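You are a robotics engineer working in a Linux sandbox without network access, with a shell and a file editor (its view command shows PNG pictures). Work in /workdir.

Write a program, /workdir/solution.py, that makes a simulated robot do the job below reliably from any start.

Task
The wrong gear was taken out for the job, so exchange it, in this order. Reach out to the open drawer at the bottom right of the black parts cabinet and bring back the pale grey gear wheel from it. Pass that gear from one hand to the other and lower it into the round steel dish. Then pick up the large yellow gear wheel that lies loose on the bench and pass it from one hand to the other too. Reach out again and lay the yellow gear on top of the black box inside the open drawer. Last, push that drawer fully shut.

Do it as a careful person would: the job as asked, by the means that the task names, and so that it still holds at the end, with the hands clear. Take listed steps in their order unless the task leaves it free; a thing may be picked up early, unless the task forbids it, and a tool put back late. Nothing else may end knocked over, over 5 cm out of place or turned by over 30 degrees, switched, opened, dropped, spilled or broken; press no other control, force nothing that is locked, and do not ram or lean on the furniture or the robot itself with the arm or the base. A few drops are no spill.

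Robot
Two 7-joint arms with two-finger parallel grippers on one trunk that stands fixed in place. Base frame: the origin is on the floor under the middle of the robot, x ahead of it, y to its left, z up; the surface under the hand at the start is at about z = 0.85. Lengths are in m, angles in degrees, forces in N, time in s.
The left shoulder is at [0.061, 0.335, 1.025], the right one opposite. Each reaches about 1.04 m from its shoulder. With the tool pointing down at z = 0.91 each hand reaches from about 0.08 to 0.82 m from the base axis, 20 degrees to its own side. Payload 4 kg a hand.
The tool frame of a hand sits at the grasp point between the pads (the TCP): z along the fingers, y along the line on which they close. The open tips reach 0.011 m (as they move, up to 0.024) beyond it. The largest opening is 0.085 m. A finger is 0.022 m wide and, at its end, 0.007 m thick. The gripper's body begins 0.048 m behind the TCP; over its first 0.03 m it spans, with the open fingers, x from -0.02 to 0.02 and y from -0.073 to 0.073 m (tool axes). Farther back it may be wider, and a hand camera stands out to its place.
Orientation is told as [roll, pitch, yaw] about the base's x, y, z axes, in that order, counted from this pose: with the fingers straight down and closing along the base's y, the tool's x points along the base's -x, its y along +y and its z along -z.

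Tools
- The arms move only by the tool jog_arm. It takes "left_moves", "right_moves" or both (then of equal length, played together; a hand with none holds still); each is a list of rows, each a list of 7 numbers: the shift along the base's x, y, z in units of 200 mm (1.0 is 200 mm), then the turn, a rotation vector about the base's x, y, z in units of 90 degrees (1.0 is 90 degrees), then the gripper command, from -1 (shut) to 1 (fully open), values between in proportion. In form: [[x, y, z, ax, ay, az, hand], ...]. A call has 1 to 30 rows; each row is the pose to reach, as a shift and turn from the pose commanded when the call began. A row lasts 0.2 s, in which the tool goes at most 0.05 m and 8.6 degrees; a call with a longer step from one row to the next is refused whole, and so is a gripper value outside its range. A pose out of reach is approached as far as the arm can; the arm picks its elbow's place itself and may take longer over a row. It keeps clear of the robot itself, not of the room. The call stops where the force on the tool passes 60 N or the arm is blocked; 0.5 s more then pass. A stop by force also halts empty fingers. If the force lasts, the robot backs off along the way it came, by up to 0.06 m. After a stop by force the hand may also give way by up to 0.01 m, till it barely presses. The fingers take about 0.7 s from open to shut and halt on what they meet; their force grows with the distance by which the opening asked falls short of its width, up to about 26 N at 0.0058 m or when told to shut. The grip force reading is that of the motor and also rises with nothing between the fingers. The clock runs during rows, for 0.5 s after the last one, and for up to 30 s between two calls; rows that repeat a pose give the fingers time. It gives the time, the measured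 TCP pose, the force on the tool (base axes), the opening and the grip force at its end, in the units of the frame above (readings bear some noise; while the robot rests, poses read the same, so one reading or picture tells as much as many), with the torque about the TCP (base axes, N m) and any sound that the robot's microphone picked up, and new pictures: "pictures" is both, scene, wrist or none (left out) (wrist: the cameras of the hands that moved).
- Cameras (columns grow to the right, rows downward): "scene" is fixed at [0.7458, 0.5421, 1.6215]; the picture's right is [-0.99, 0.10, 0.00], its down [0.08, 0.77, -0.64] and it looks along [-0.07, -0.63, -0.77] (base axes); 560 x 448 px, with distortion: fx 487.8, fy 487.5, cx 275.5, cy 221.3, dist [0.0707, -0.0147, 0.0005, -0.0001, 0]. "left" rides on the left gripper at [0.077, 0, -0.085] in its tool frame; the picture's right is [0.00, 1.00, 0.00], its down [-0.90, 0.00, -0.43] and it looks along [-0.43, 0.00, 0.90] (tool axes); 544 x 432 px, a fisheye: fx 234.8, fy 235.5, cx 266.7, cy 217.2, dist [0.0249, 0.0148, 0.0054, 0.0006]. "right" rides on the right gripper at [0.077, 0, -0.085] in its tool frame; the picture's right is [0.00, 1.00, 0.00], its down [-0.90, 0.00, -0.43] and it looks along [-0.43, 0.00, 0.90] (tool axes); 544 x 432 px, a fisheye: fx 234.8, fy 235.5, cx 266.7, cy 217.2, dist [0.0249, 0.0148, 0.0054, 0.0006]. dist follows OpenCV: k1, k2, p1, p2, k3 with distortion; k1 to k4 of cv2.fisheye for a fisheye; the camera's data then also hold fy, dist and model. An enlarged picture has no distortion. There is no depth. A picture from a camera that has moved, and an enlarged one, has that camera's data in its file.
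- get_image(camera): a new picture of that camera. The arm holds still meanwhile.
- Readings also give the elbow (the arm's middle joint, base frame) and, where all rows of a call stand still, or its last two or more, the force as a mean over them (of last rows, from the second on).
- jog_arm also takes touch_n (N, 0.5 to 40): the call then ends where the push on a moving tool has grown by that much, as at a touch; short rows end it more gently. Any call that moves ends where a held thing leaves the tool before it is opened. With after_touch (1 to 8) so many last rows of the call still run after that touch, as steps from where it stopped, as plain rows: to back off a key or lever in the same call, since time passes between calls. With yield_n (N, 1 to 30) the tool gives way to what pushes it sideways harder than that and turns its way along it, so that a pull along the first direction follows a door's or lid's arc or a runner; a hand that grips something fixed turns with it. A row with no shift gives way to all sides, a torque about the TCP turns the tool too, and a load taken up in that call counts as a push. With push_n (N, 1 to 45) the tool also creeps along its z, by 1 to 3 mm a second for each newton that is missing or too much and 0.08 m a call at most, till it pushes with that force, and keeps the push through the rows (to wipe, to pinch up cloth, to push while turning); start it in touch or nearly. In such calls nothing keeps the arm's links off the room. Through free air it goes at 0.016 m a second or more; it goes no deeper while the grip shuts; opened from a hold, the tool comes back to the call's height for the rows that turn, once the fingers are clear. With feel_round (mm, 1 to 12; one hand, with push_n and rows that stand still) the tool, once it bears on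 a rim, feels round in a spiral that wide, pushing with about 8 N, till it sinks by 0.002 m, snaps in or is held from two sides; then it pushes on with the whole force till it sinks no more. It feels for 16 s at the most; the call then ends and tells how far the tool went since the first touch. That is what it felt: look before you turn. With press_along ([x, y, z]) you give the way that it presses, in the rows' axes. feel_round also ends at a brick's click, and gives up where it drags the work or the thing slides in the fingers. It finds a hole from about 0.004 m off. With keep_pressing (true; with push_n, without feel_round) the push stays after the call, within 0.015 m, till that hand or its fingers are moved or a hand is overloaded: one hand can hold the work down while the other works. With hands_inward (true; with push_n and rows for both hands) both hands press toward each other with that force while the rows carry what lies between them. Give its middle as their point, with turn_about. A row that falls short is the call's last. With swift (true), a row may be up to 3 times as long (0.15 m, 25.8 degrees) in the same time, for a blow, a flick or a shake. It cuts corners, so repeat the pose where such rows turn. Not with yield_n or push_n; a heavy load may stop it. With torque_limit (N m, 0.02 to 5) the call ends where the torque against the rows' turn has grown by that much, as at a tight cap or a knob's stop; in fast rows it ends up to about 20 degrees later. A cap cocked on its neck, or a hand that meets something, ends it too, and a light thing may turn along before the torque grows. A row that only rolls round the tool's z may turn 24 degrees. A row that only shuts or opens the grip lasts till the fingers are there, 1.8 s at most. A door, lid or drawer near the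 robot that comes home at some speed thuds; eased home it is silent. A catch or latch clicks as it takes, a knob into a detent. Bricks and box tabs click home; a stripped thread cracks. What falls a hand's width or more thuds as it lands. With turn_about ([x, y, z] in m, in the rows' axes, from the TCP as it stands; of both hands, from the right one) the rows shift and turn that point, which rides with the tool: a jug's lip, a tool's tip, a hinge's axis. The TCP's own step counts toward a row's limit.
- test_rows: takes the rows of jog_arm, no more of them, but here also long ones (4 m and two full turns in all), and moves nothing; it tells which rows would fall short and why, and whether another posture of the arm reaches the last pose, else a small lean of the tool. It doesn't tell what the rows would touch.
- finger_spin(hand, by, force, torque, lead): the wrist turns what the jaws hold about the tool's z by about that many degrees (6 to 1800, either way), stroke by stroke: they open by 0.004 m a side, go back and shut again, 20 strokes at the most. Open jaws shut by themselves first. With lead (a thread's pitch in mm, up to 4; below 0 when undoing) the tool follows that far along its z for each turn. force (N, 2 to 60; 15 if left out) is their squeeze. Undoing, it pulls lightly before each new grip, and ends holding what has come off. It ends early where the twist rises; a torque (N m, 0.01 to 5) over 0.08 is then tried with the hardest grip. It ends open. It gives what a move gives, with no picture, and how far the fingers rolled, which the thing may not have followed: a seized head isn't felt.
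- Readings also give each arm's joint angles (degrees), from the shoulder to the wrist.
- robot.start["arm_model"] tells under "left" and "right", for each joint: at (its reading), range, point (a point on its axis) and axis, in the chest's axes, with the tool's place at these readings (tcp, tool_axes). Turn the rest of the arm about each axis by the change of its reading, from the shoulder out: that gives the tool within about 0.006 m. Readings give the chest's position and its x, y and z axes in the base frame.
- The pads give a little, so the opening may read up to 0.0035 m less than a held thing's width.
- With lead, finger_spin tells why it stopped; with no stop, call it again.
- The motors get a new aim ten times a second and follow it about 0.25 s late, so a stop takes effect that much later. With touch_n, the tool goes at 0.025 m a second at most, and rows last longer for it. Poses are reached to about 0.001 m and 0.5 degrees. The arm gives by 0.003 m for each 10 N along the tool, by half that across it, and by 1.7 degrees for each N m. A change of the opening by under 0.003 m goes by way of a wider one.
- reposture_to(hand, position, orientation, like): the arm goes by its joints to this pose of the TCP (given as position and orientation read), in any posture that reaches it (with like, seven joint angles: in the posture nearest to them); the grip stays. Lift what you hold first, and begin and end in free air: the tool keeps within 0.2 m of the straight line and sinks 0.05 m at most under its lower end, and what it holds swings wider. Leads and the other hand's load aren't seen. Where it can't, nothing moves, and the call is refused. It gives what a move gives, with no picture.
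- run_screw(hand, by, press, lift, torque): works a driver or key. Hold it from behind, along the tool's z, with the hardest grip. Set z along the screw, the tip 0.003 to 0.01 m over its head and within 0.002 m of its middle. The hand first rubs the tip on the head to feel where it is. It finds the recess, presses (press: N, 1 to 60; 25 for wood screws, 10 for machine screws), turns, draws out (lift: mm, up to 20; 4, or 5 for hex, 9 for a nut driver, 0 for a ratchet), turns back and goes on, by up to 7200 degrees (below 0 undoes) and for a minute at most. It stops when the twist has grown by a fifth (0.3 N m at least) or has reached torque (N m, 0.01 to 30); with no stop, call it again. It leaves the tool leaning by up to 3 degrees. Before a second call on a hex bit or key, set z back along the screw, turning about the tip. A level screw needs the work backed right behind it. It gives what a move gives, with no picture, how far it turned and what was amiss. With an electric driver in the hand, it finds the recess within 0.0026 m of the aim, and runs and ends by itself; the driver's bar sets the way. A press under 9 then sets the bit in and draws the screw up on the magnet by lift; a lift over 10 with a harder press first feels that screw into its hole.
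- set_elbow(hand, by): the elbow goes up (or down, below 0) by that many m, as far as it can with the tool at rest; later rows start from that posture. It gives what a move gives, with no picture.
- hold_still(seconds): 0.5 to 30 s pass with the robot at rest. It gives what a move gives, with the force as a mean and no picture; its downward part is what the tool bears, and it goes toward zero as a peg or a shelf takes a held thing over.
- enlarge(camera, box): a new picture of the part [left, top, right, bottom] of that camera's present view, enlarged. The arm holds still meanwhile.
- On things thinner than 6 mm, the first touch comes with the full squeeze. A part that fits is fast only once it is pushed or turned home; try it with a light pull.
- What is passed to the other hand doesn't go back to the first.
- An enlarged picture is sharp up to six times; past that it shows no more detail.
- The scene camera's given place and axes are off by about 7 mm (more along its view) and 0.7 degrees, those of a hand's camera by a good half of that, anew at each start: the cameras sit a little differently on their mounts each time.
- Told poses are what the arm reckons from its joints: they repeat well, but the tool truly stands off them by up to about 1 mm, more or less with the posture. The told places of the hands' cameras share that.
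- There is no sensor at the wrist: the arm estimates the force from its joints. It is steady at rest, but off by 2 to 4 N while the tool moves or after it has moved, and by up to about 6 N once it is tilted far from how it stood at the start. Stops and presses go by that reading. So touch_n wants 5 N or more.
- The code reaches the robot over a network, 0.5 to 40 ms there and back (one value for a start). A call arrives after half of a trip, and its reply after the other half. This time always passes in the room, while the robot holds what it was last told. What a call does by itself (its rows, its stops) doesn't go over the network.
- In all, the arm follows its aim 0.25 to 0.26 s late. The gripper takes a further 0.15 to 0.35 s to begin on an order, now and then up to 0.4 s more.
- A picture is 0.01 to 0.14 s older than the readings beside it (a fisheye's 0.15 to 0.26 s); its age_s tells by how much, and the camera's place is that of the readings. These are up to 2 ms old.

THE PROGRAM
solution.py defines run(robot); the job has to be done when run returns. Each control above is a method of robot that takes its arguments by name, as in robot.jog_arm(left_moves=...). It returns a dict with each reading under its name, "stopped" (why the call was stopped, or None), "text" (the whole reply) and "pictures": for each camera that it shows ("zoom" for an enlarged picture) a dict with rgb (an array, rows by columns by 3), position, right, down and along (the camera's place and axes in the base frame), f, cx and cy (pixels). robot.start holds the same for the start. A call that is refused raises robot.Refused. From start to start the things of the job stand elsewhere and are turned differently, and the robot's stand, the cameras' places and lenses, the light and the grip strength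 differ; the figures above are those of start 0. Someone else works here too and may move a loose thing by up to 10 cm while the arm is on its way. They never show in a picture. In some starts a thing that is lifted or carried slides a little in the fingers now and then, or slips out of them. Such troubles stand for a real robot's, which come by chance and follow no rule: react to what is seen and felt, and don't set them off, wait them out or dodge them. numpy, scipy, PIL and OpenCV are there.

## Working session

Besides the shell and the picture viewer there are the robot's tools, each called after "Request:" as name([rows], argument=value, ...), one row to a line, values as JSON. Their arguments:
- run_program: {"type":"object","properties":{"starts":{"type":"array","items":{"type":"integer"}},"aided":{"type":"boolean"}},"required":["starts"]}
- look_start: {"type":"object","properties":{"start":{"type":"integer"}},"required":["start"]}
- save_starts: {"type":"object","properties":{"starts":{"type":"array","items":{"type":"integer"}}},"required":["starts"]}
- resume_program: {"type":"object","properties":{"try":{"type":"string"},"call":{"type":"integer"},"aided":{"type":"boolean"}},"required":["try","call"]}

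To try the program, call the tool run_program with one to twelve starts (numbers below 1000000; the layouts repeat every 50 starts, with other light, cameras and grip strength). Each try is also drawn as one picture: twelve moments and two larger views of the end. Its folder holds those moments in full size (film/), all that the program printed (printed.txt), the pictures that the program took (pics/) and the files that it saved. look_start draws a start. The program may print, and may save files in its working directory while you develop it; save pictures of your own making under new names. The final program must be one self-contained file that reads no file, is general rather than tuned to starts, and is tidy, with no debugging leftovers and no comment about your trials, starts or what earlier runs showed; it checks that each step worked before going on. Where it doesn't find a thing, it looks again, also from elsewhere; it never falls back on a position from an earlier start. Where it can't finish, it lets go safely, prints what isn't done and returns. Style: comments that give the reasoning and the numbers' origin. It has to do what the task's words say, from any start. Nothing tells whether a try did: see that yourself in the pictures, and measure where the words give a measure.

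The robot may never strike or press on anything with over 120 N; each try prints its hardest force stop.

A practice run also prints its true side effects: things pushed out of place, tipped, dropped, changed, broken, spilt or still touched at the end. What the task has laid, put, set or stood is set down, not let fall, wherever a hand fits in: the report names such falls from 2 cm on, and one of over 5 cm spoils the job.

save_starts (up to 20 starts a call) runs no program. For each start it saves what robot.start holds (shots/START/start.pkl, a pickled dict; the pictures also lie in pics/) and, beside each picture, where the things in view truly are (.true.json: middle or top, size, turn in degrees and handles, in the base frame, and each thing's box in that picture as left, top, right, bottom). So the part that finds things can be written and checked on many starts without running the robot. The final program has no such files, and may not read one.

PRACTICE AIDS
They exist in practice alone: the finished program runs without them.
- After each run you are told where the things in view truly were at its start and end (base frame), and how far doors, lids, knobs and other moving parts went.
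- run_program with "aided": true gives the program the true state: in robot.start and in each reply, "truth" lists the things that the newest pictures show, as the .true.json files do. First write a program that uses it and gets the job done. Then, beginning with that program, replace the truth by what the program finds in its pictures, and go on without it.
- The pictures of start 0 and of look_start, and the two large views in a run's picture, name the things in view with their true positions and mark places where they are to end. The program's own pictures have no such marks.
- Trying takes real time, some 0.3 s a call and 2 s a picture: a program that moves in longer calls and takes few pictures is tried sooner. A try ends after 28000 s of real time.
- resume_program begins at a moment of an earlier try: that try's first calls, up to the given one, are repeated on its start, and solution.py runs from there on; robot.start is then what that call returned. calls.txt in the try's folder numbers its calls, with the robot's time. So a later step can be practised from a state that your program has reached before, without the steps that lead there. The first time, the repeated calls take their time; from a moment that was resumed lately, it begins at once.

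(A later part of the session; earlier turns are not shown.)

View /workdir/m0.png

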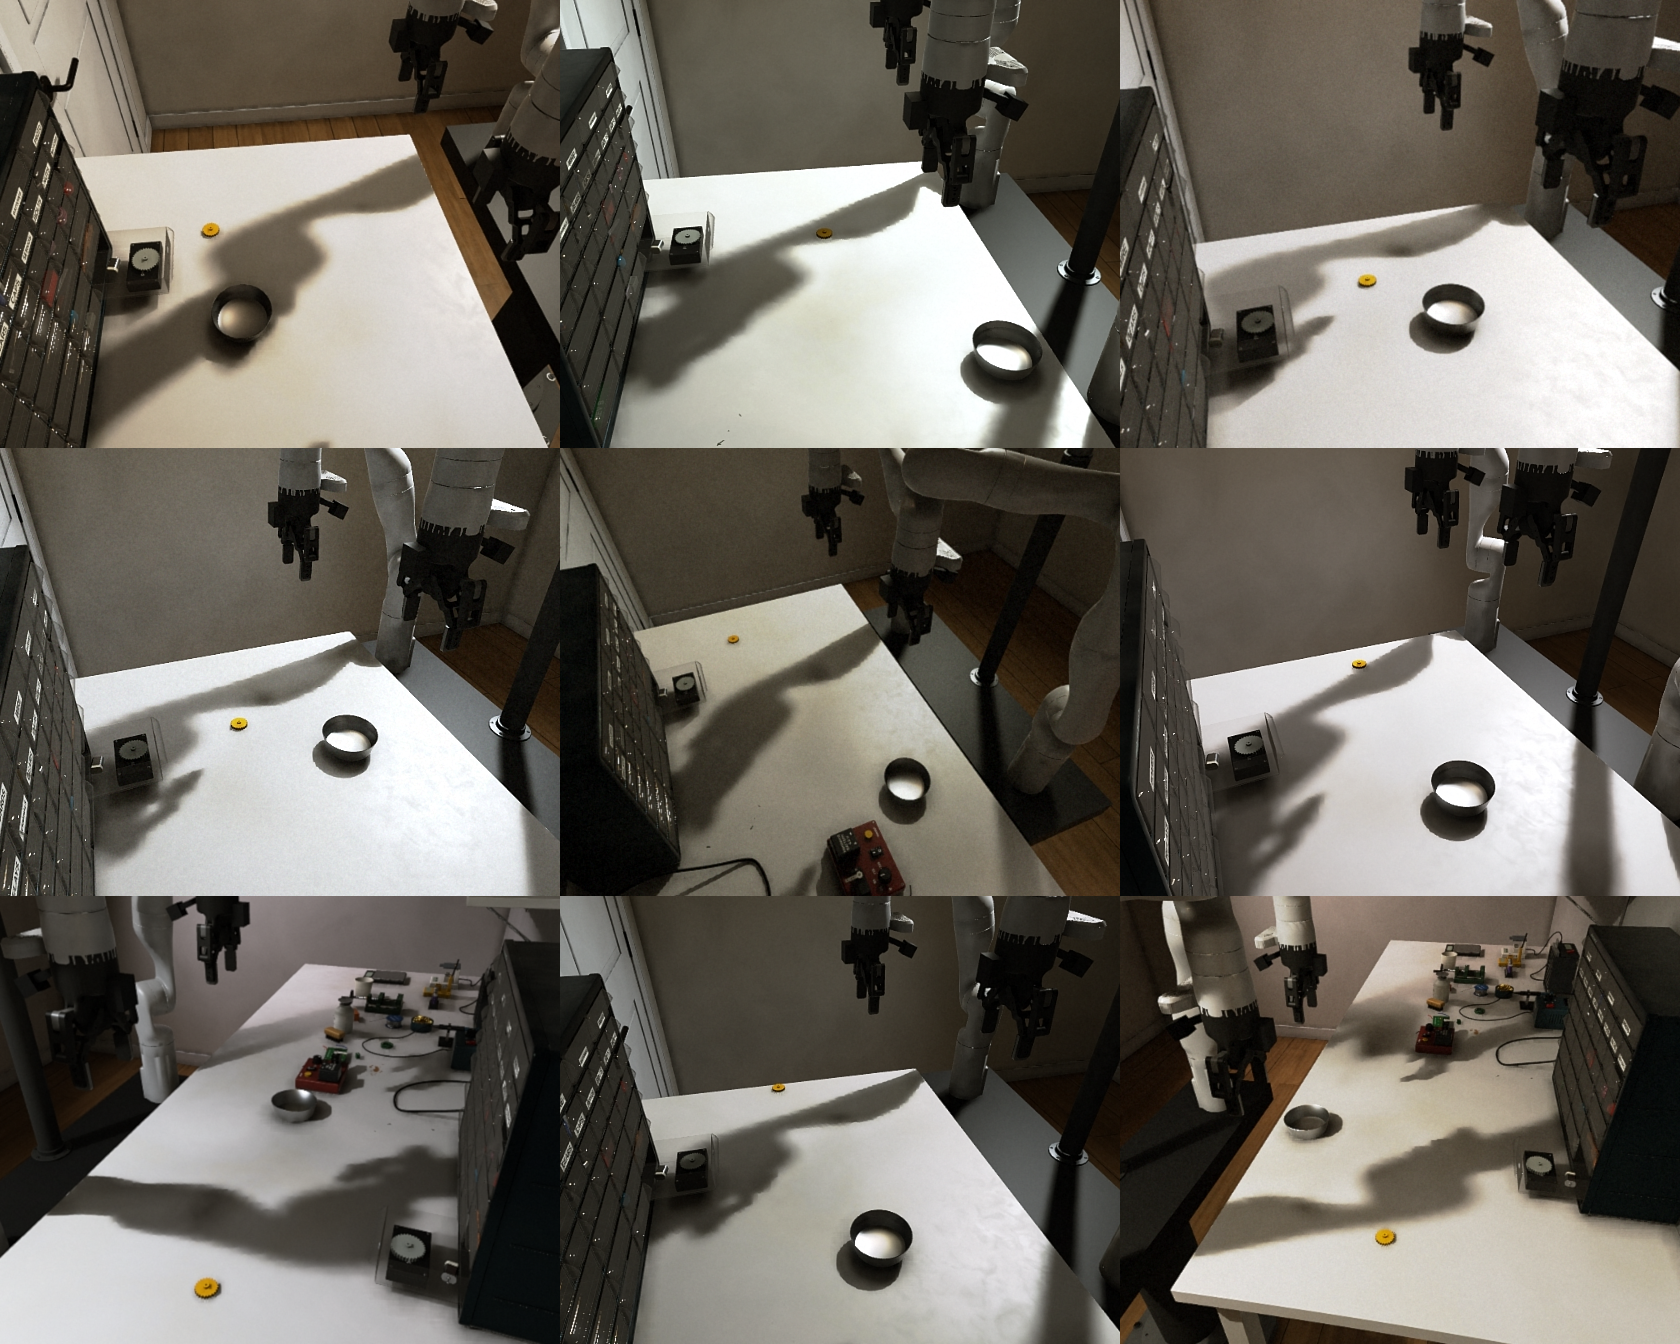

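View /workdir/m1.png

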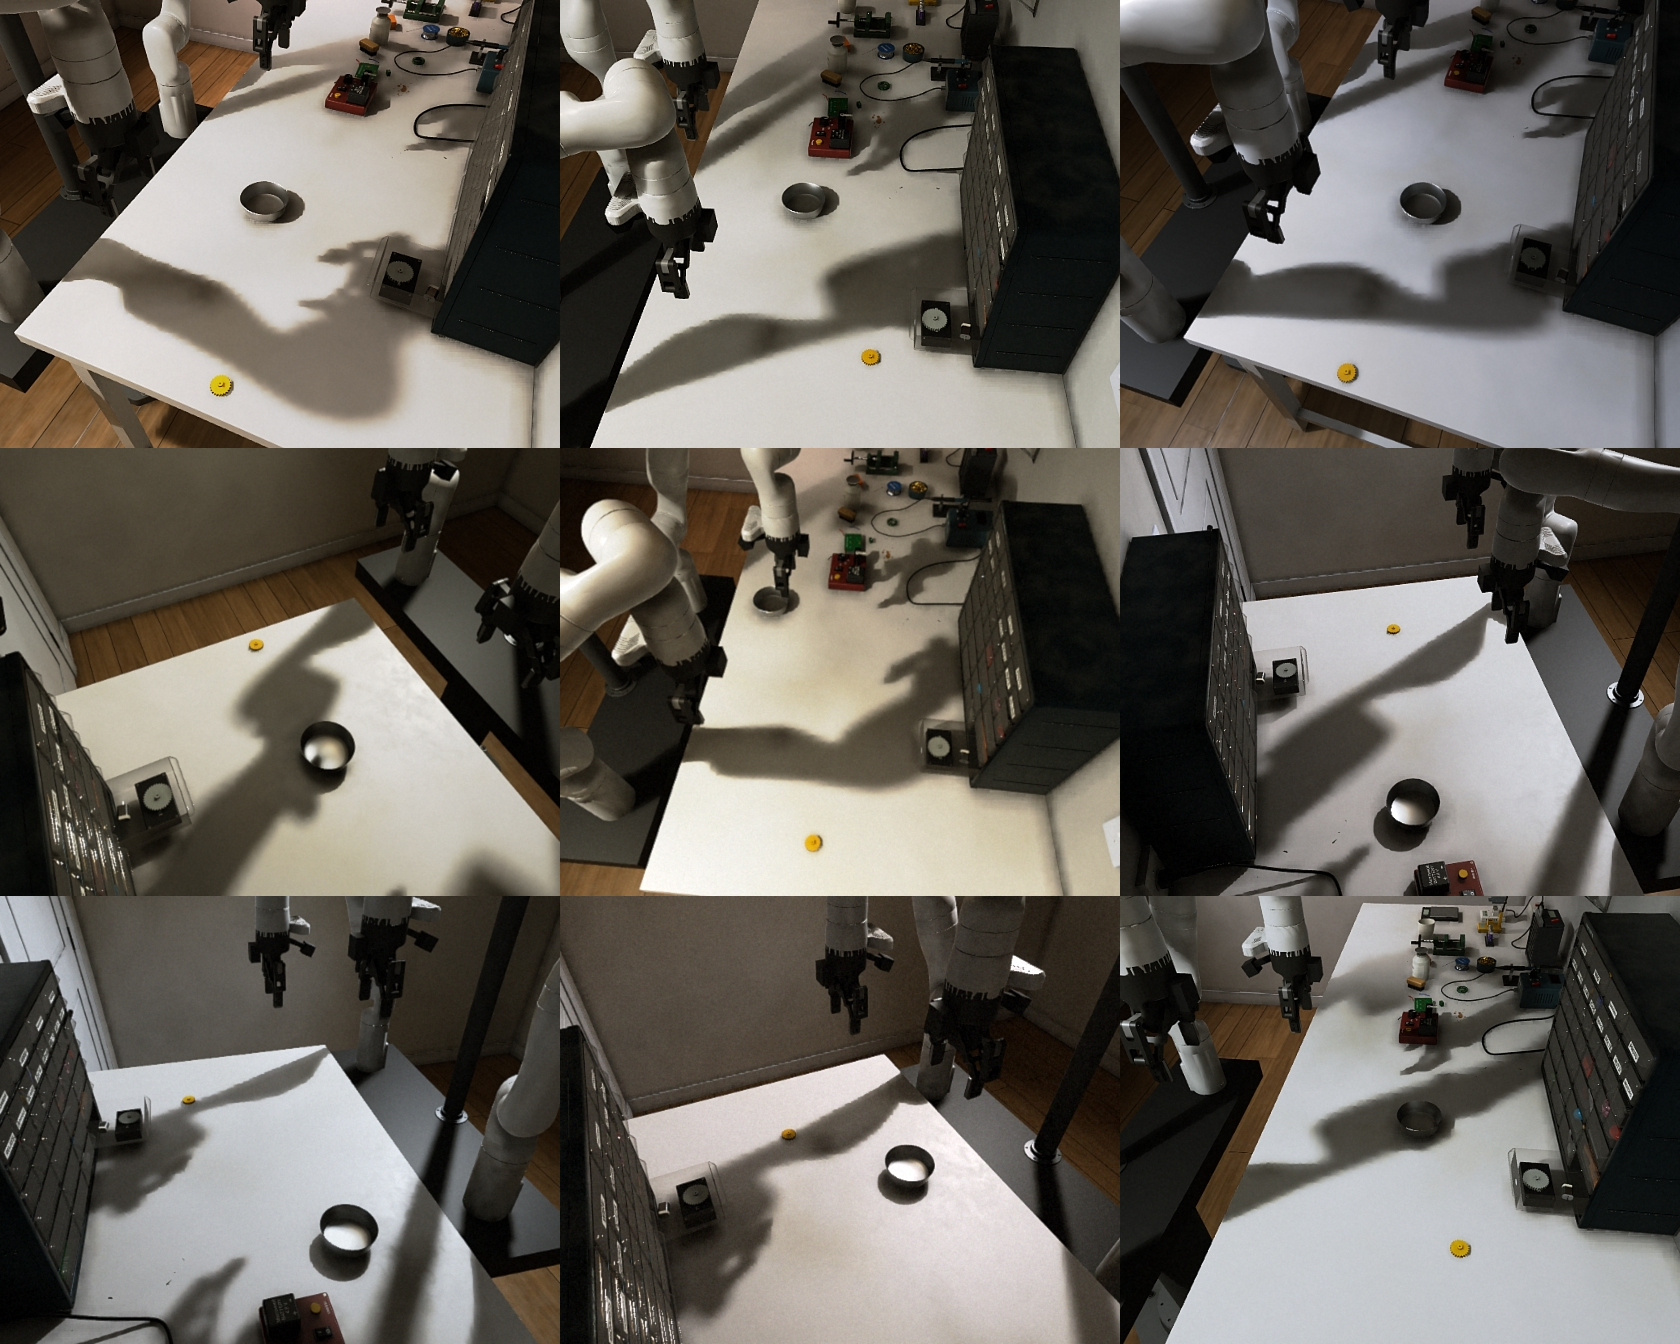

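View /workdir/m2.png

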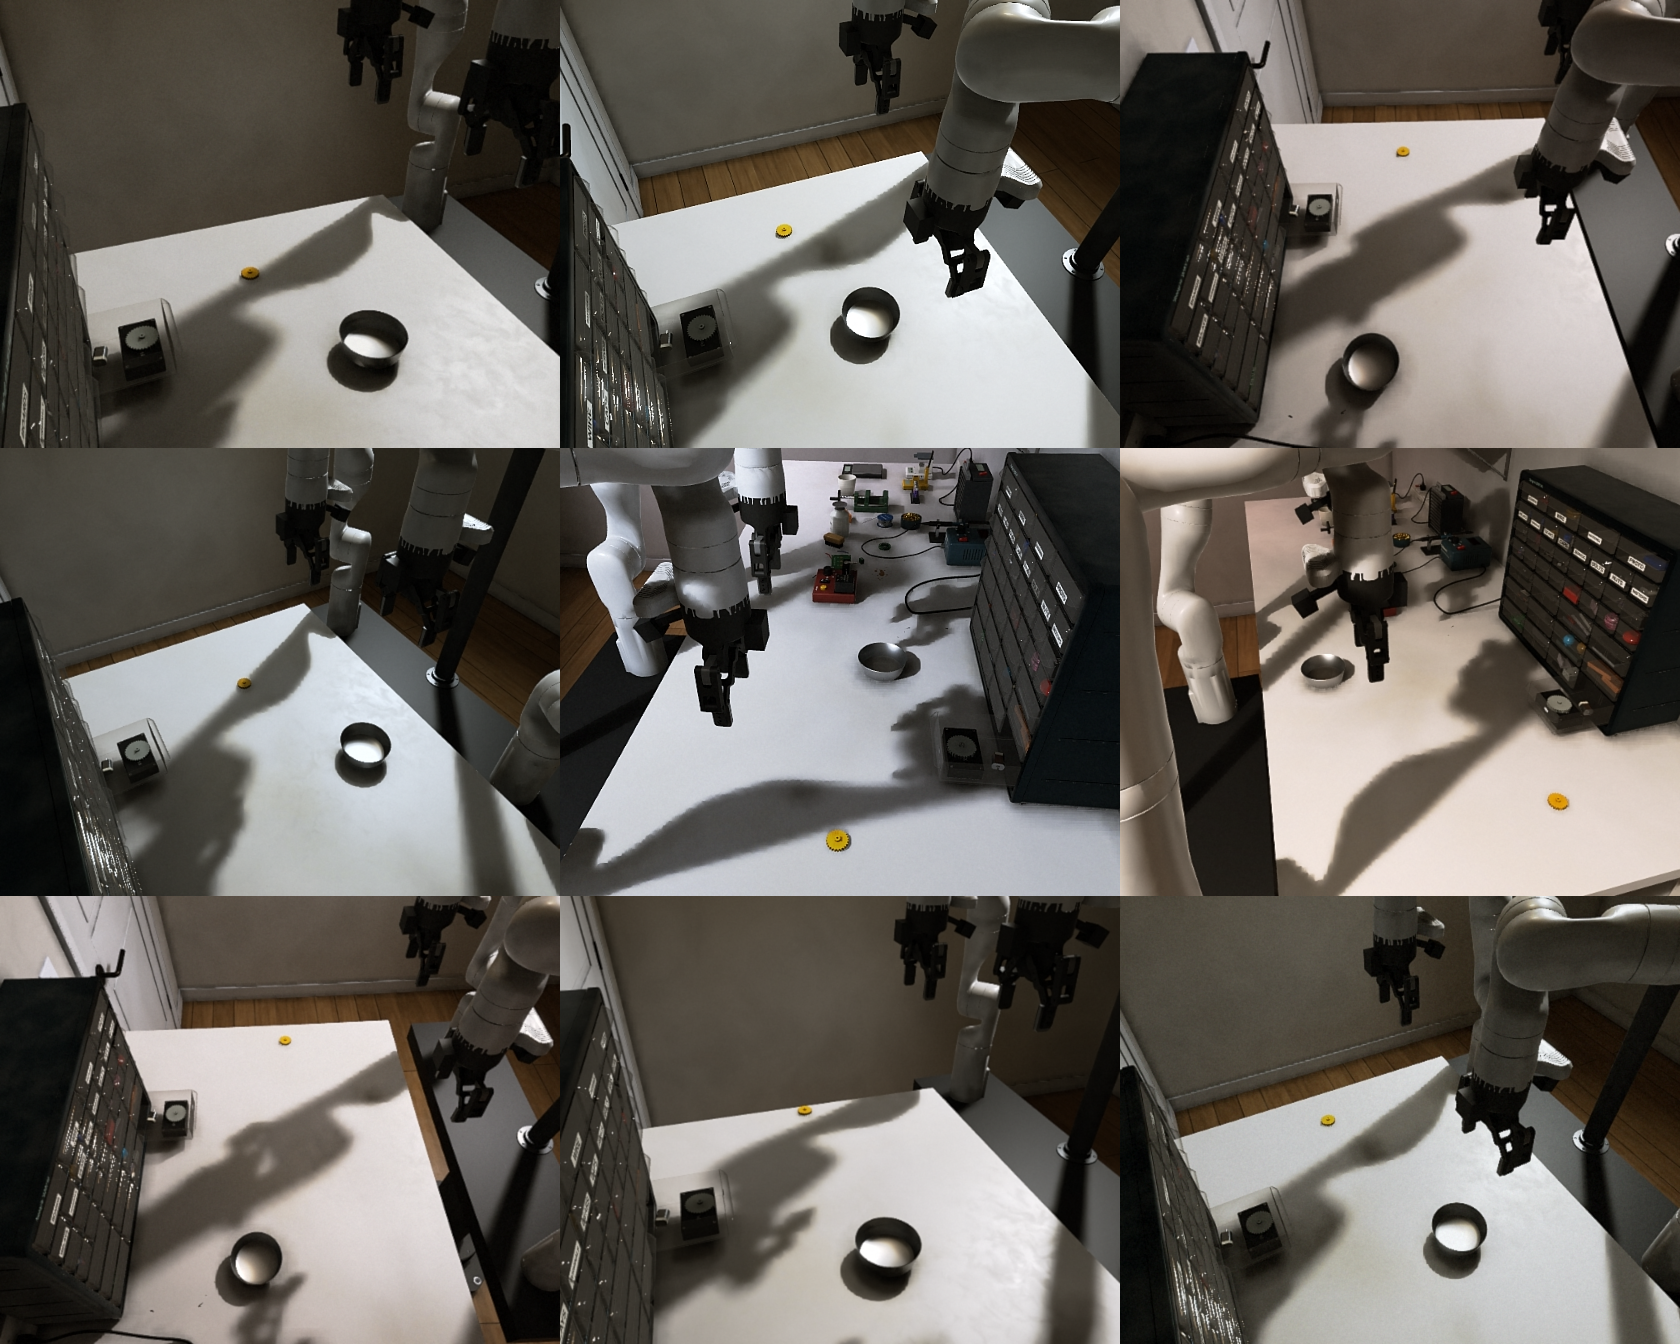

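```bash
cd /workdir; cat > solution.py <<'E'
import numpy as np, cv2
def proj(c,p):
    d=np.array(p)-c['position']; x,y,z=d@c['right'],d@c['down'],d@c['along']
    return c['cx']+c['f']*x/z, c['cy']+c['f']*y/z
def run(robot):
    s=robot.start; c=s['pictures']['scene']
    print(s['truth'])
    for t in s['truth'][:5]:
        u,v=proj(c,t['centre']); h=70 if 'drawer' in t['name'] else 35
        if 'box' in t['name'] or u>560 or v>448 or u<0 or v<0: continue
        r=robot.enlarge(camera='scene',box=[int(max(0,u-h)),int(max(0,v-h)),int(min(560,u+h)),int(min(448,v+h))])
        print(r.keys(), {k:(v if k!='rgb' else v.shape) for k,v in r['pictures']['zoom'].items()})
    u,v=proj(c,np.array(s['right_position'])+[0,0,.09])
    r=robot.enlarge(camera='scene',box=[int(max(0,u-90)),int(max(0,v-90)),int(min(560,u+90)),int(min(448,v+90))])
    print(r['text'])
E
```

```text
(no output)
```

Request:
run_program(starts=[22,2], aided=true)

```text
start 22: the program ran to its end; ended at 0 s after 5 calls; force stops 0; side effects: none; picture: runs/004_start22/film.png
truly, at the start (base frame, m): large gear wheel middle [0.773, -0.031, 0.903], turned -90.0 degrees; parts dish middle [0.641, 0.227, 0.867], turned -68.0 degrees; large gear wheel middle [0.577, -0.19, 0.855], turned -84.0 degrees; project box middle [0.777, -0.029, 0.886], turned -90.0 degrees; bottom-row far-right drawer middle [0.803, -0.029, 0.889], slid to 0.115 (shut 0.0, open 0.118); sweep button middle [0.487, 0.508, 0.883], slid to -0.0 (shut 0.0, open 0.003); battery pack middle [0.541, 0.512, 0.896], turned -90.0 degrees; servo tester switch middle [0.487, 0.544, 0.882], turned to -12.0 degrees (shut -12.0, open 12.0)
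truly, at the end (base frame, m): large gear wheel middle [0.773, -0.031, 0.903], turned -90.0 degrees; parts dish middle [0.641, 0.227, 0.867], turned -68.0 degrees; large gear wheel middle [0.577, -0.19, 0.855], turned -84.0 degrees; project box middle [0.777, -0.029, 0.886], turned -90.0 degrees; bottom-row far-right drawer middle [0.803, -0.029, 0.889], slid to 0.115 (shut 0.0, open 0.118); sweep button middle [0.487, 0.508, 0.883], slid to -0.0 (shut 0.0, open 0.003); battery pack middle [0.541, 0.512, 0.896], turned -90.0 degrees; servo tester switch middle [0.487, 0.544, 0.882], turned to -12.0 degrees (shut -12.0, open 12.0)
truly, parts that move: bottom-row far-right drawer slides from 0 (shut) to 118 (open) mm: 115 at the start, 115 to 115 on the way, 115 at the end; sweep button slides from 0 (shut) to 3 (open) mm: -0 at the start, -0 to -0 on the way, -0 at the end; servo tester switch turns from -12 (shut) to 12 (open) degrees: -12 at the start, -12 to -12 on the way, -12 at the end
rge gear wheel', 'centre': [0.577, -0.19, 0.855], 'size': [0.034, 0.034, 0.01], 'yaw': -84.0, 'tilt': 0, 'foot_top_z': [0.85, 0.86]}, {'name': 'project box', 'centre': [0.777, -0.029, 0.886], 'size': [0.092, 0.056, 0.024], 'yaw': -90.0, 'tilt': 0, 'foot_top_z': [0.874, 0.898]}, {'name': 'bottom-row far-right drawer', 'centre': [0.803, -0.029, 0.889], 'handles': [[0.726, -0.029, 0.916]], 'moves': 'slides', 'axis': [-1.0, 0.0, 0.0], 'now': 0.115, 'shut_open': [0.0, 0.118]}, {'name': 'sweep button', 'centre': [0.487, 0.508, 0.883], 'handles': [[0.487, 0.508, 0.886]], 'moves': 'slides', 'axis': [0.0, 0.0, -1.0], 'now': -0.0, 'shut_open': [0.0, 0.003]}, {'name': 'battery pack', 'centre': [0.541, 0.512, 0.896], 'size': [0.044, 0.048, 0.03], 'yaw': -90.0, 'tilt': 0, 'foot_top_z': [0.881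, 0.911]}, {'name': 'servo tester switch', 'centre': [0.487, 0.544, 0.882], 'handles': [[0.486, 0.544, 0.886]], 'moves': 'turns', 'axis': [0.0, 1.0, 0.0], 'pivot': [0.487, 0.544, 0.882], 'now': -12.0, 'shut_open': [-12.0, 12.0]}]
dict_keys(['stopped', 'text', '6.39 times; it has an f, cx and cy of its own', 'truth', 'pictures']) {'position': array([ 0.6077, -0.5909,  1.5193]), 'right': array([0.9973, 0.0729, 0.    ]), 'down': array([ 0.0471, -0.6434, -0.7641]), 'along': array([-0.0557,  0.762 , -0.6451]), 'f': 3119.3, 'cx': -496.9, 'cy': -226.2, 'age_s': 0.077, 'rgb': (445, 560, 3)}
dict_keys(['stopped', 'text', '6.36 times; it has an f, cx and cy of its own', 'truth', 'pictures']) {'position': array([ 0.6077, -0.5909,  1.5193]), 'right': array([0.9973, 0.0729, 0.    ]), 'down': array([ 0.0471, -0.6434, -0.7641]), 'along': array([-0.0557,  0.762 , -0.6451]), 'f': 3108.5, 'cx': 3.4, 'cy': 307.1, 'age_s': 0.107, 'rgb': (445, 560, 3)}
dict_keys(['stopped', 'text', '6.51 times; it has an f, cx and cy of its own', 'truth', 'pictures']) {'position': array([ 0.6077, -0.5909,  1.5193]), 'right': array([0.9973, 0.0729, 0.    ]), 'down': array([ 0.0471, -0.6434, -0.7641]), 'along': array([-0.0557,  0.762 , -0.6451]), 'f': 3181.7, 'cx': 289.6, 'cy': -840.7, 'age_s': 0.081, 'rgb': (445, 560, 3)}
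dict_keys(['stopped', 'text', '3.20 times; it has an f, cx and cy of its own', 'truth', 'pictures']) {'position': array([ 0.6077, -0.5909,  1.5193]), 'right': array([0.9973, 0.0729, 0.    ]), 'down': array([ 0.0471, -0.6434, -0.7641]), 'along': array([-0.0557,  0.762 , -0.6451]), 'f': 1564.1, 'cx': -161.8, 'cy': -17.8, 'age_s': 0.111, 'rgb': (445, 560, 3)}
2.48 times; it has an f, cx and cy of its own

start 2: the program ran to its end; ended at 0 s after 5 calls; force stops 0; side effects: none; picture: runs/004_start2/film.png
truly, at the start (base frame, m): large gear wheel middle [0.773, 0.019, 0.903], turned -90.0 degrees; parts dish middle [0.462, 0.039, 0.867], turned -15.0 degrees; large gear wheel middle [0.576, -0.098, 0.855], turned 8.0 degrees; project box middle [0.777, 0.021, 0.886], turned -90.0 degrees; bottom-row far-right drawer middle [0.803, 0.021, 0.889], slid to 0.115 (shut 0.0, open 0.118)
truly, at the end (base frame, m): large gear wheel middle [0.773, 0.019, 0.903], turned -90.0 degrees; parts dish middle [0.462, 0.039, 0.867], turned -15.0 degrees; large gear wheel middle [0.576, -0.098, 0.855], turned 8.0 degrees; project box middle [0.777, 0.021, 0.886], turned -90.0 degrees; bottom-row far-right drawer middle [0.803, 0.021, 0.889], slid to 0.115 (shut 0.0, open 0.118)
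truly, parts that move: bottom-row far-right drawer slides from 0 (shut) to 118 (open) mm: 115 at the start, 115 to 115 on the way, 115 at the end
[{'name': 'large gear wheel', 'centre': [0.773, 0.019, 0.903], 'size': [0.048, 0.048, 0.011], 'yaw': -90.0, 'tilt': 0, 'foot_top_z': [0.898, 0.909]}, {'name': 'parts dish', 'centre': [0.462, 0.039, 0.867], 'size': [0.104, 0.101, 0.035], 'yaw': -15.0, 'tilt': 0, 'foot_top_z': [0.85, 0.885]}, {'name': 'large gear wheel', 'centre': [0.576, -0.098, 0.855], 'size': [0.034, 0.034, 0.01], 'yaw': 8.0, 'tilt': 0, 'foot_top_z': [0.85, 0.86]}, {'name': 'project box', 'centre': [0.777, 0.021, 0.886], 'size': [0.092, 0.056, 0.024], 'yaw': -90.0, 'tilt': 0, 'foot_top_z': [0.874, 0.898]}, {'name': 'bottom-row far-right drawer', 'centre': [0.803, 0.021, 0.889], 'handles': [[0.726, 0.021, 0.916]], 'moves': 'slides', 'axis': [-1.0, 0.0, 0.0], 'now': 0.115, 'shut_open': [0.0, 0.118]}]
dict_keys(['stopped', 'text', '6.40 times; it has an f, cx and cy of its own', 'truth', 'pictures']) {'position': array([0.7395, 0.6444, 1.4369]), 'right': array([-0.9597,  0.2811,  0.    ]), 'down': array([ 0.1468,  0.5011, -0.8528]), 'along': array([-0.2398, -0.8184, -0.5222]), 'f': 3215.3, 'cx': 1127.3, 'cy': -372.5, 'age_s': 0.123, 'rgb': (445, 560, 3)}
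dict_keys(['stopped', 'text', '6.39 times; it has an f, cx and cy of its own', 'truth', 'pictures']) {'position': array([0.7395, 0.6444, 1.4369]), 'right': array([-0.9597,  0.2811,  0.    ]), 'down': array([ 0.1468,  0.5011, -0.8528]), 'along': array([-0.2398, -0.8184, -0.5222]), 'f': 3211.6, 'cx': -73.8, 'cy': -304.1, 'age_s': 0.12, 'rgb': (445, 560, 3)}
dict_keys(['stopped', 'text', '6.38 times; it has an f, cx and cy of its own', 'truth', 'pictures']) {'position': array([0.7395, 0.6444, 1.4369]), 'right': array([-0.9597,  0.2811,  0.    ]), 'down': array([ 0.1468,  0.5011, -0.8528]), 'along': array([-0.2398, -0.8184, -0.5222]), 'f': 3204.2, 'cx': 455.1, 'cy': -113.0, 'age_s': 0.117, 'rgb': (445, 560, 3)}
dict_keys(['stopped', 'text', '3.21 times; it has an f, cx and cy of its own', 'truth', 'pictures']) {'position': array([0.7395, 0.6444, 1.4369]), 'right': array([-0.9597,  0.2811,  0.    ]), 'down': array([ 0.1468,  0.5011, -0.8528]), 'along': array([-0.2398, -0.8184, -0.5222]), 'f': 1612.3, 'cx': 763.3, 'cy': -109.9, 'age_s': 0.123, 'rgb': (445, 560, 3)}
2.96 times; it has an f, cx and cy of its own
```

```bash
cd /workdir; ls runs/004_start22 runs/004_start22/pics; cat > mont.py <<'E'
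import sys
from PIL import Image, ImageDraw
out=sys.argv[1]; n=int(sys.argv[2]); fs=sys.argv[3:]
ims=[Image.open(f).convert('RGB') for f in fs]
w=max(i.width for i in ims); h=max(i.height for i in ims)
W=Image.new('RGB',(w*n,h*((len(ims)+n-1)//n)))
for k,i in enumerate(ims):
    W.paste(i,((k%n)*w,(k//n)*h)); ImageDraw.Draw(W).text(((k%n)*w+3,(k//n)*h+3),'/'.join(fs[k].split('/')[-3:]),fill=(0,255,0))
W.save(out)
E
python3 mont.py a.png 3 $(ls runs/004_start22/pics/*zoom*.png | sed -n '1p;3p;4p') $(ls runs/004_start2/pics/*zoom*.png| sed -n '1,5p') $(ls runs/004_start22/pics/*zoom*.png | sed -n '5p')
```

```text
runs/004_start22:
calls.txt
film
film.png
pics
printed.txt
solution.py

runs/004_start22/pics:
000_left.json
000_left.png
000_right.json
000_right.png
000_scene.json
000_scene.png
001_zoom.json
001_zoom.png
002_zoom.json
002_zoom.png
003_zoom.json
003_zoom.png
004_zoom.json
004_zoom.png
005_zoom.json
005_zoom.png
```

View /workdir/a.png

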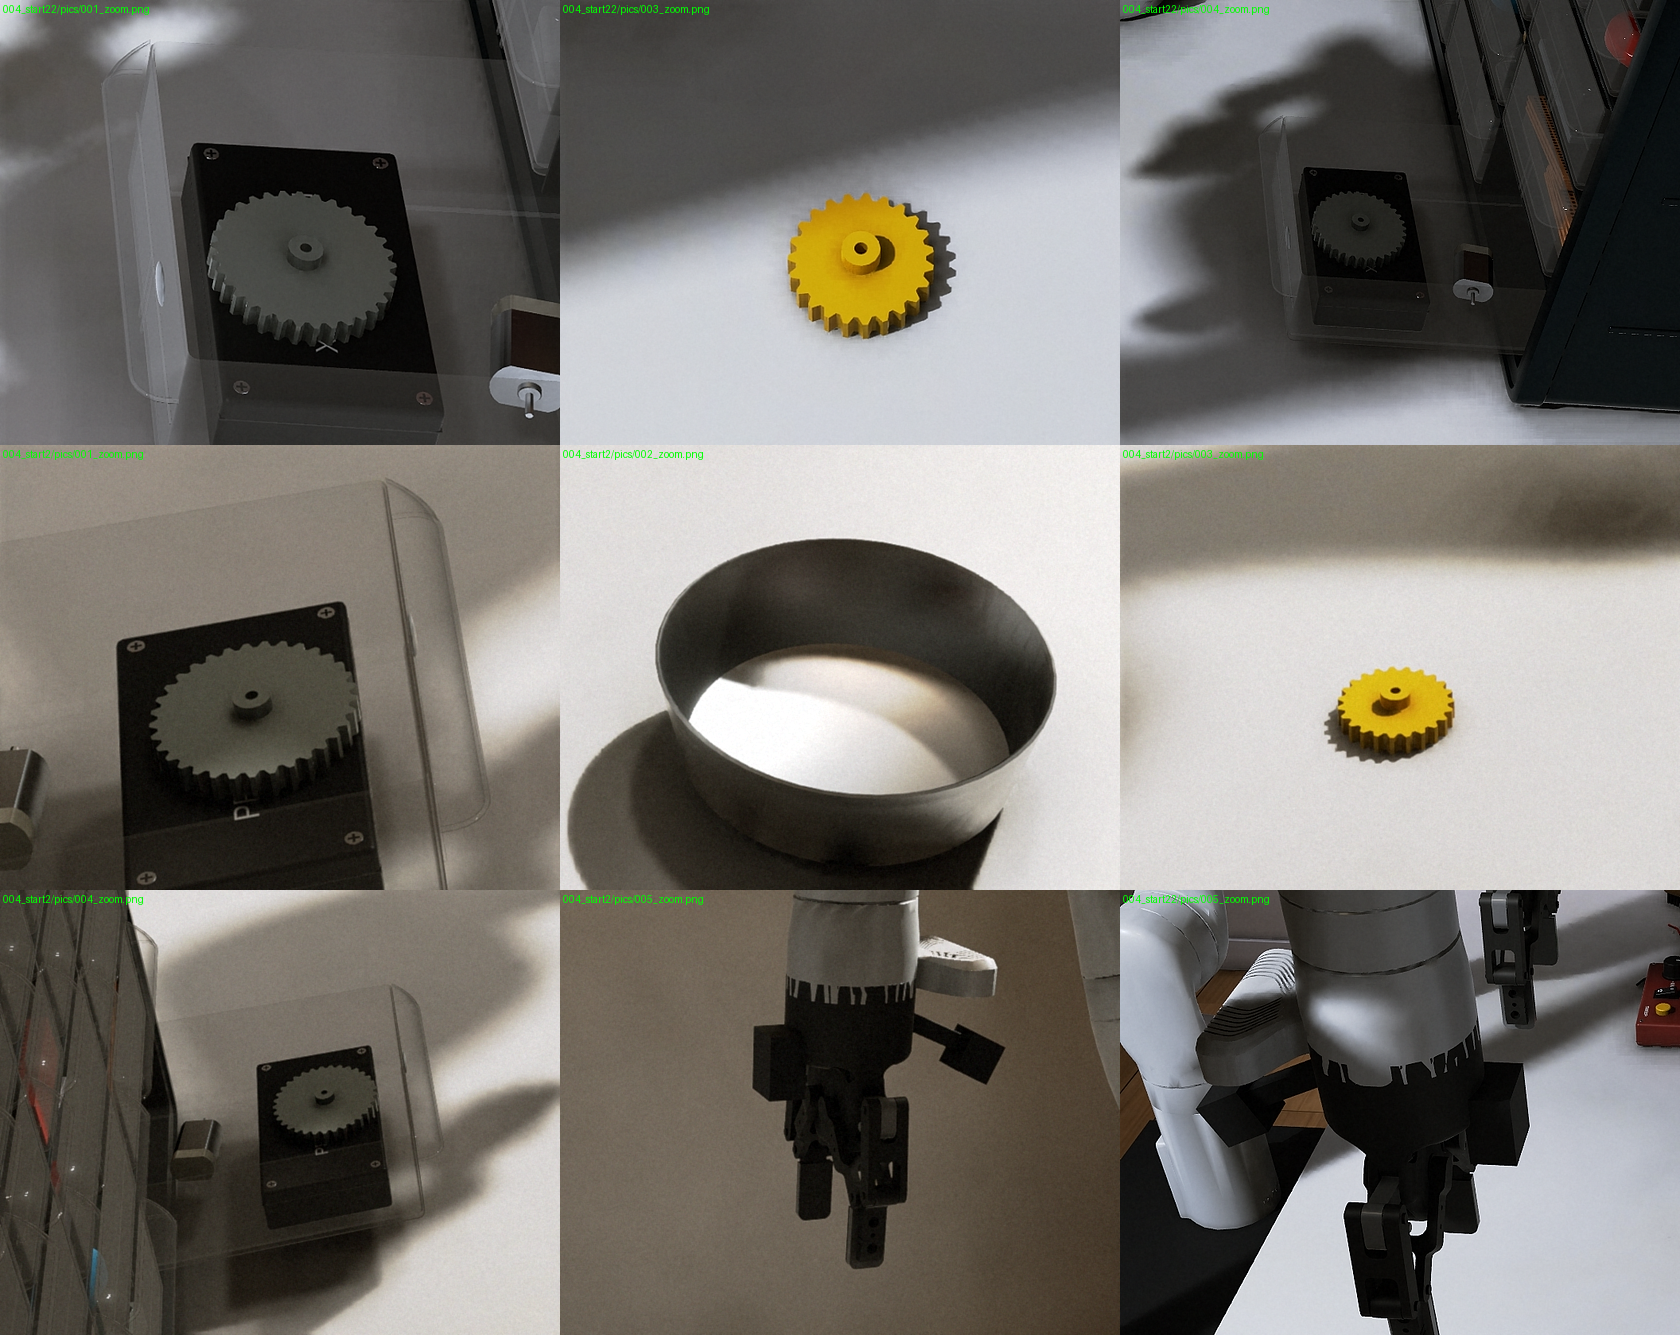

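```bash
cd /workdir; cat > tri.py <<'E'
import json,numpy as np
def cam(f):
    c=json.load(open(f)); return {k:np.array(v) if isinstance(v,list) else v for k,v in c.items()}
def proj(c,p):
    d=np.array(p)-c['position']; x,y,z=d@c['right'],d@c['down'],d@c['along']
    return np.array([c['cx']+c['f']*x/z, c['cy']+c['f']*y/z])
def ray(c,uv):
    d=c['along']+c['right']*(uv[0]-c['cx'])/c['f']+c['down']*(uv[1]-c['cy'])/c['f']; return d/np.linalg.norm(d)
def rel(f,hub,uv):
    c=cam(f); c['position']=c['position']-np.array([hub[0],hub[1],0]); o=np.array(uv)-proj(c,[0,0,hub[2]]); c['cx']+=o[0]; c['cy']+=o[1]; return c
def tri(*a):
    A=np.zeros((3,3));b=np.zeros(3)
    for c,uv in a:
        d=ray(c,uv);P=np.eye(3)-np.outer(d,d);A+=P;b+=P@c['position']
    p=np.linalg.solve(A,b); return p.round(4),[ (proj(c,p)-uv).round(1) for c,uv in a]
def onz(c,uv,z):
    d=ray(c,uv); return (c['position']+d*(z-c['position'][2])/d[2]).round(4)
if __name__=='__main__':
    a=rel('runs/004_start22/pics/001_zoom.json',(.773,-.031,.909),(306,248))
    b=rel('runs/004_start2/pics/001_zoom.json',(.773,.019,.909),(252,250))
    print('wall y+',tri((a,(152,41)),(b,(440,387))))
    print('wall y-',tri((a,(178,400)),(b,(385,37))))
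    print('lip y+',tri((a,(104,82)),(b,(490,367))))
    print('lip y-',tri((a,(130,380)),(b,(443,80))))
    print('screws',tri((a,(211,154)),(b,(353,393))),tri((a,(380,163)),(b,(147,433))),tri((a,(241,387)),(b,(326,167))),tri((a,(424,399)),(b,(136,202))))
    a=rel('runs/004_start22/pics/004_zoom.json',(.773,-.031,.909),(1360-1120,220))
    print('cab foot',onz(a,(1512-1120,402),.85))
    print('motor',onz(a,(1473-1120,270),.885))
E
python3 tri.py; python3 -c "
from PIL import Image
import numpy as np
ims=[Image.open('runs/004_start22/pics/003_zoom.png').crop((200,170,420,360)),Image.open('runs/004_start2/pics/003_zoom.png').crop((170,170,390,360)),Image.open('runs/004_start22/pics/001_zoom.png').crop((190,170,410,360)),Image.open('runs/004_start2/pics/001_zoom.png').crop((145,180,365,370))]
W=Image.new('RGB',(1320,1140))
for k,i in enumerate(ims):
    a=(255*(np.array(i)/255.)**.6).astype('uint8')
    W.paste(Image.fromarray(a).resize((660,570),Image.BICUBIC),((k%2)*660,(k//2)*570))
W.save('a.png')"
```

```text
wall y+ (array([-0.0369,  0.067 ,  0.9161]), [array([-6.3, -0.2]), array([-7.5,  0.5])])
wall y- (array([-0.0393, -0.0615,  0.9192]), [array([1.9, 0.3]), array([1.9, 0.1])])
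lip y+ (array([-0.0493,  0.0568,  0.9094]), [array([-4.2, -0.1]), array([-4.8,  0.4])])
lip y- (array([-0.0506, -0.0497,  0.9116]), [array([-4.3, -0.1]), array([-4. ,  0.2])])
screws (array([-0.0188,  0.0434,  0.8972]), [array([-0.6,  0.2]), array([-0.5,  0.1])]) (array([0.0275, 0.0434, 0.8972]), [array([1.8, 0.1]), array([2.2, 0.1])]) (array([-0.0194, -0.039 ,  0.8986]), [array([-0.5,  0.2]), array([-0.4,  0.1])]) (array([ 0.0271, -0.0391,  0.8982]), [array([2.2, 0.2]), array([2.3, 0.2])])
cab foot [ 0.0783 -0.0648  0.85  ]
motor [ 0.0612 -0.0088  0.885 ]
```

View /workdir/a.png

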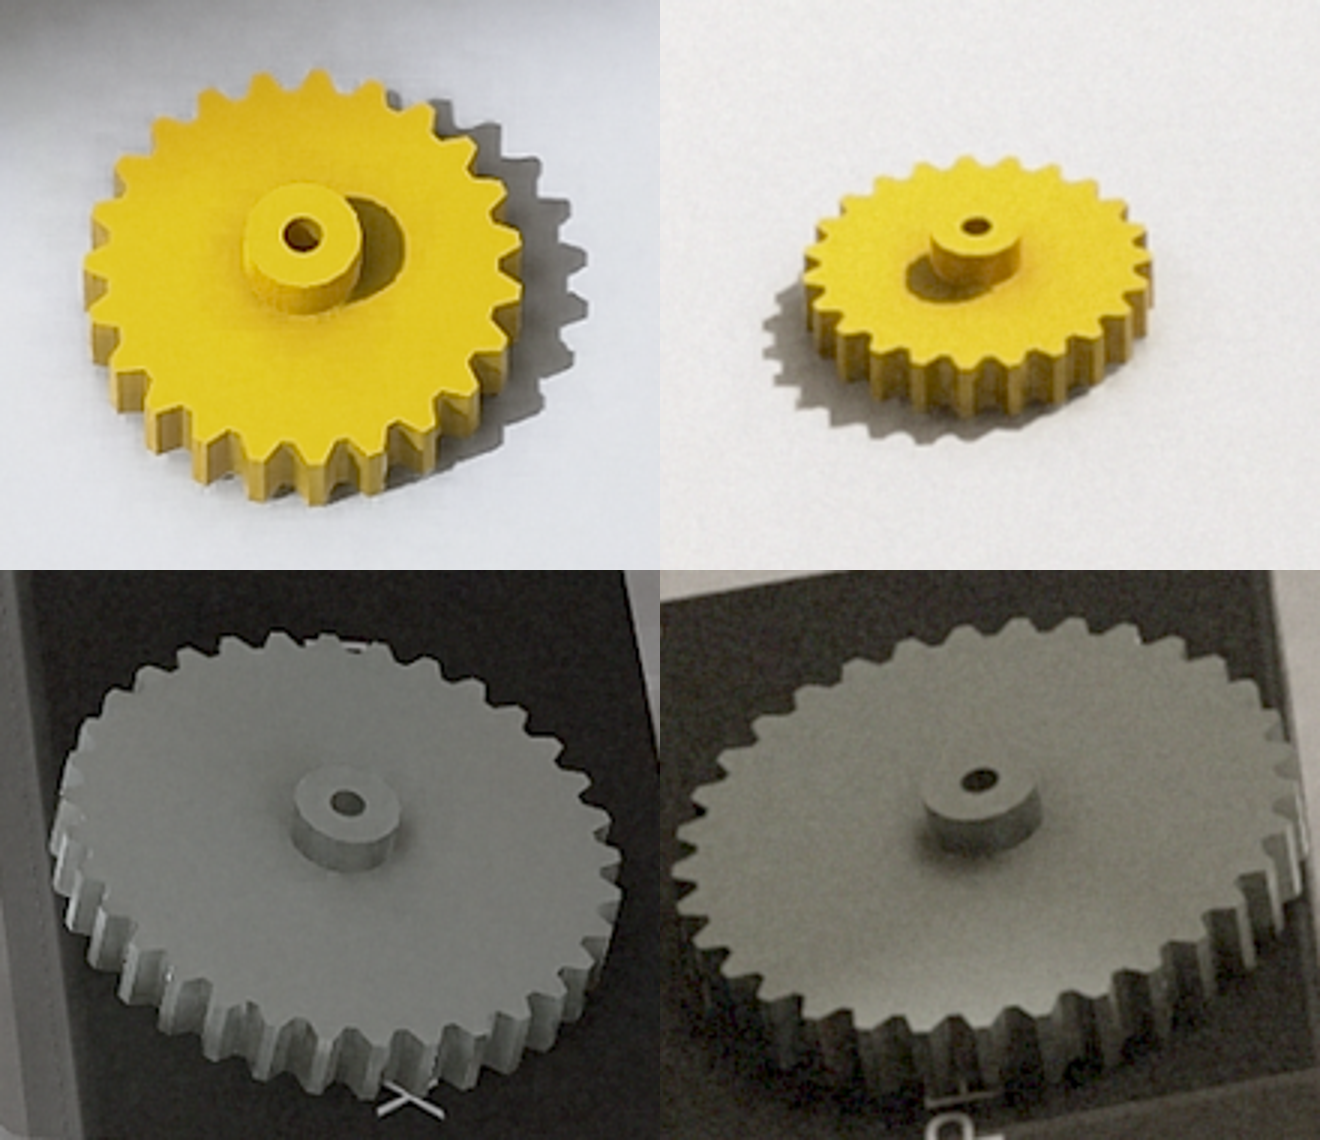

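```bash
cd /workdir; cat > t1.py <<'E'
from tri import *
c=cam('runs/004_start2/pics/005_zoom.json'); T=np.array([0.4114,-0.2046,1.1207])
def ony(uv,y):
    d=ray(c,uv); p=c['position']+d*(T[1]+y-c['position'][1])/d[1]-T; return (p*[-1,1,-1]).round(3)
for n,uv,y in [('near tip L',(848,1265),.047),('near tip R',(884,1265),.047),('box low out',(756,1085),-.02),('box low out2',(772,1102),.02),('box top',(753,1026),-.02),('cam out',(1005,1050),0.01),('cam low',(989,1084),0.015),('vis',(997,992),.04),('body L',(786,990),0),('body R',(918,990),0),('link low',(872,1204),.07),('link top',(880,1100),.07)]:
    print(n,ony((uv[0]-560,uv[1]-890),y))
E
python3 t1.py
cat > kin.py <<'E'
import numpy as np,pickle
from scipy.spatial.transform import Rotation as Rot
S=pickle.load(open('/workdir/shots/0/start.pkl','rb'))
CH=np.array(S['chest position'])
def fk(h,q):
    m=S['arm_model'][h]; R=np.eye(3); t=np.zeros(3); P=[];A=[]
    for i in range(7):
        a=np.array(m['axis'][i]);a=a/np.linalg.norm(a); p=np.array(m['point'][i])
        P.append(R@p+t+CH);A.append(R@a)
        r=Rot.from_rotvec(a*np.radians(q[i]-m['at'][i])).as_matrix()
        t=R@(p-r@p)+t; R=R@r
    return R@np.array(m['tcp'])+t+CH, R@np.array(m['tool_axes']).T, np.array(P),np.array(A)
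def ik(h,q,p,R,n=40,elb=0.0):
    q=np.array(q,float); rg=np.array(S['arm_model'][h]['range'])
    for _ in range(n):
        p0,R0,P,A=fk(h,q)
        e=np.r_[p-p0,.3*Rot.from_matrix(R@R0.T).as_rotvec()]
        if np.linalg.norm(e)<1e-4: break
        J=np.vstack([np.cross(A,p0-P).T,.3*A.T])
        dq=J.T@np.linalg.solve(J@J.T+1e-4*np.eye(6),e)
        dq*=min(1,.15/np.abs(dq).max())
        q=np.clip(q+np.degrees(dq),rg[:,0],rg[:,1])
    return q,np.linalg.norm(e)
def tool(psi,th):
    psi,th=np.radians([psi,th]); e=np.array([np.cos(psi),np.sin(psi),0]); n=np.array([0,0,1.])
    z=e*np.sin(th)-n*np.cos(th); x=e*np.cos(th)+n*np.sin(th); return np.array([x,np.cross(z,x),z]).T
if __name__=='__main__':
    for h in('left','right'):
        p,R,P,A=fk(h,S['arm_model'][h]['at']); print(P.round(3), np.linalg.norm(P[3]-P[1]),np.linalg.norm(P[5]-P[3]),np.linalg.norm(p-P[5]))
        q=np.array(S['arm_model'][h]['at']); q[3]=2; p,R,P,A=fk(h,q); print(np.linalg.norm(P[5]-P[1]))
E
python3 kin.py
```

```text
near tip L [-0.009  0.047  0.016]
near tip R [0.015 0.047 0.018]
box low out [-0.048 -0.02  -0.079]
box low out2 [-0.051  0.02  -0.079]
box top [-0.05  -0.02  -0.114]
cam out [ 0.102  0.01  -0.097]
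cam low [ 0.091  0.015 -0.078]
vis [ 0.078  0.04  -0.137]
body L [-0.037  0.    -0.137]
body R [ 0.046  0.    -0.133]
link low [-0.005  0.07  -0.03 ]
link top [-0.003  0.07  -0.09 ]
[[0.06  0.33  0.896]
 [0.061 0.335 1.025]
 [0.105 0.337 1.23 ]
 [0.145 0.327 1.437]
 [0.329 0.228 1.441]
 [0.423 0.18  1.443]
 [0.423 0.18  1.275]] 0.42080013070340166 0.31438971039141855 0.30950008077543384
0.7350063740707419
[[ 0.06  -0.33   0.896]
 [ 0.061 -0.335  1.025]
 [ 0.13  -0.33   1.224]
 [ 0.193 -0.314  1.424]
 [ 0.358 -0.186  1.429]
 [ 0.443 -0.124  1.432]
 [ 0.443 -0.123  1.264]] 0.42076968759643324 0.31445785091169215 0.30950051696241165
0.735035642823433
```

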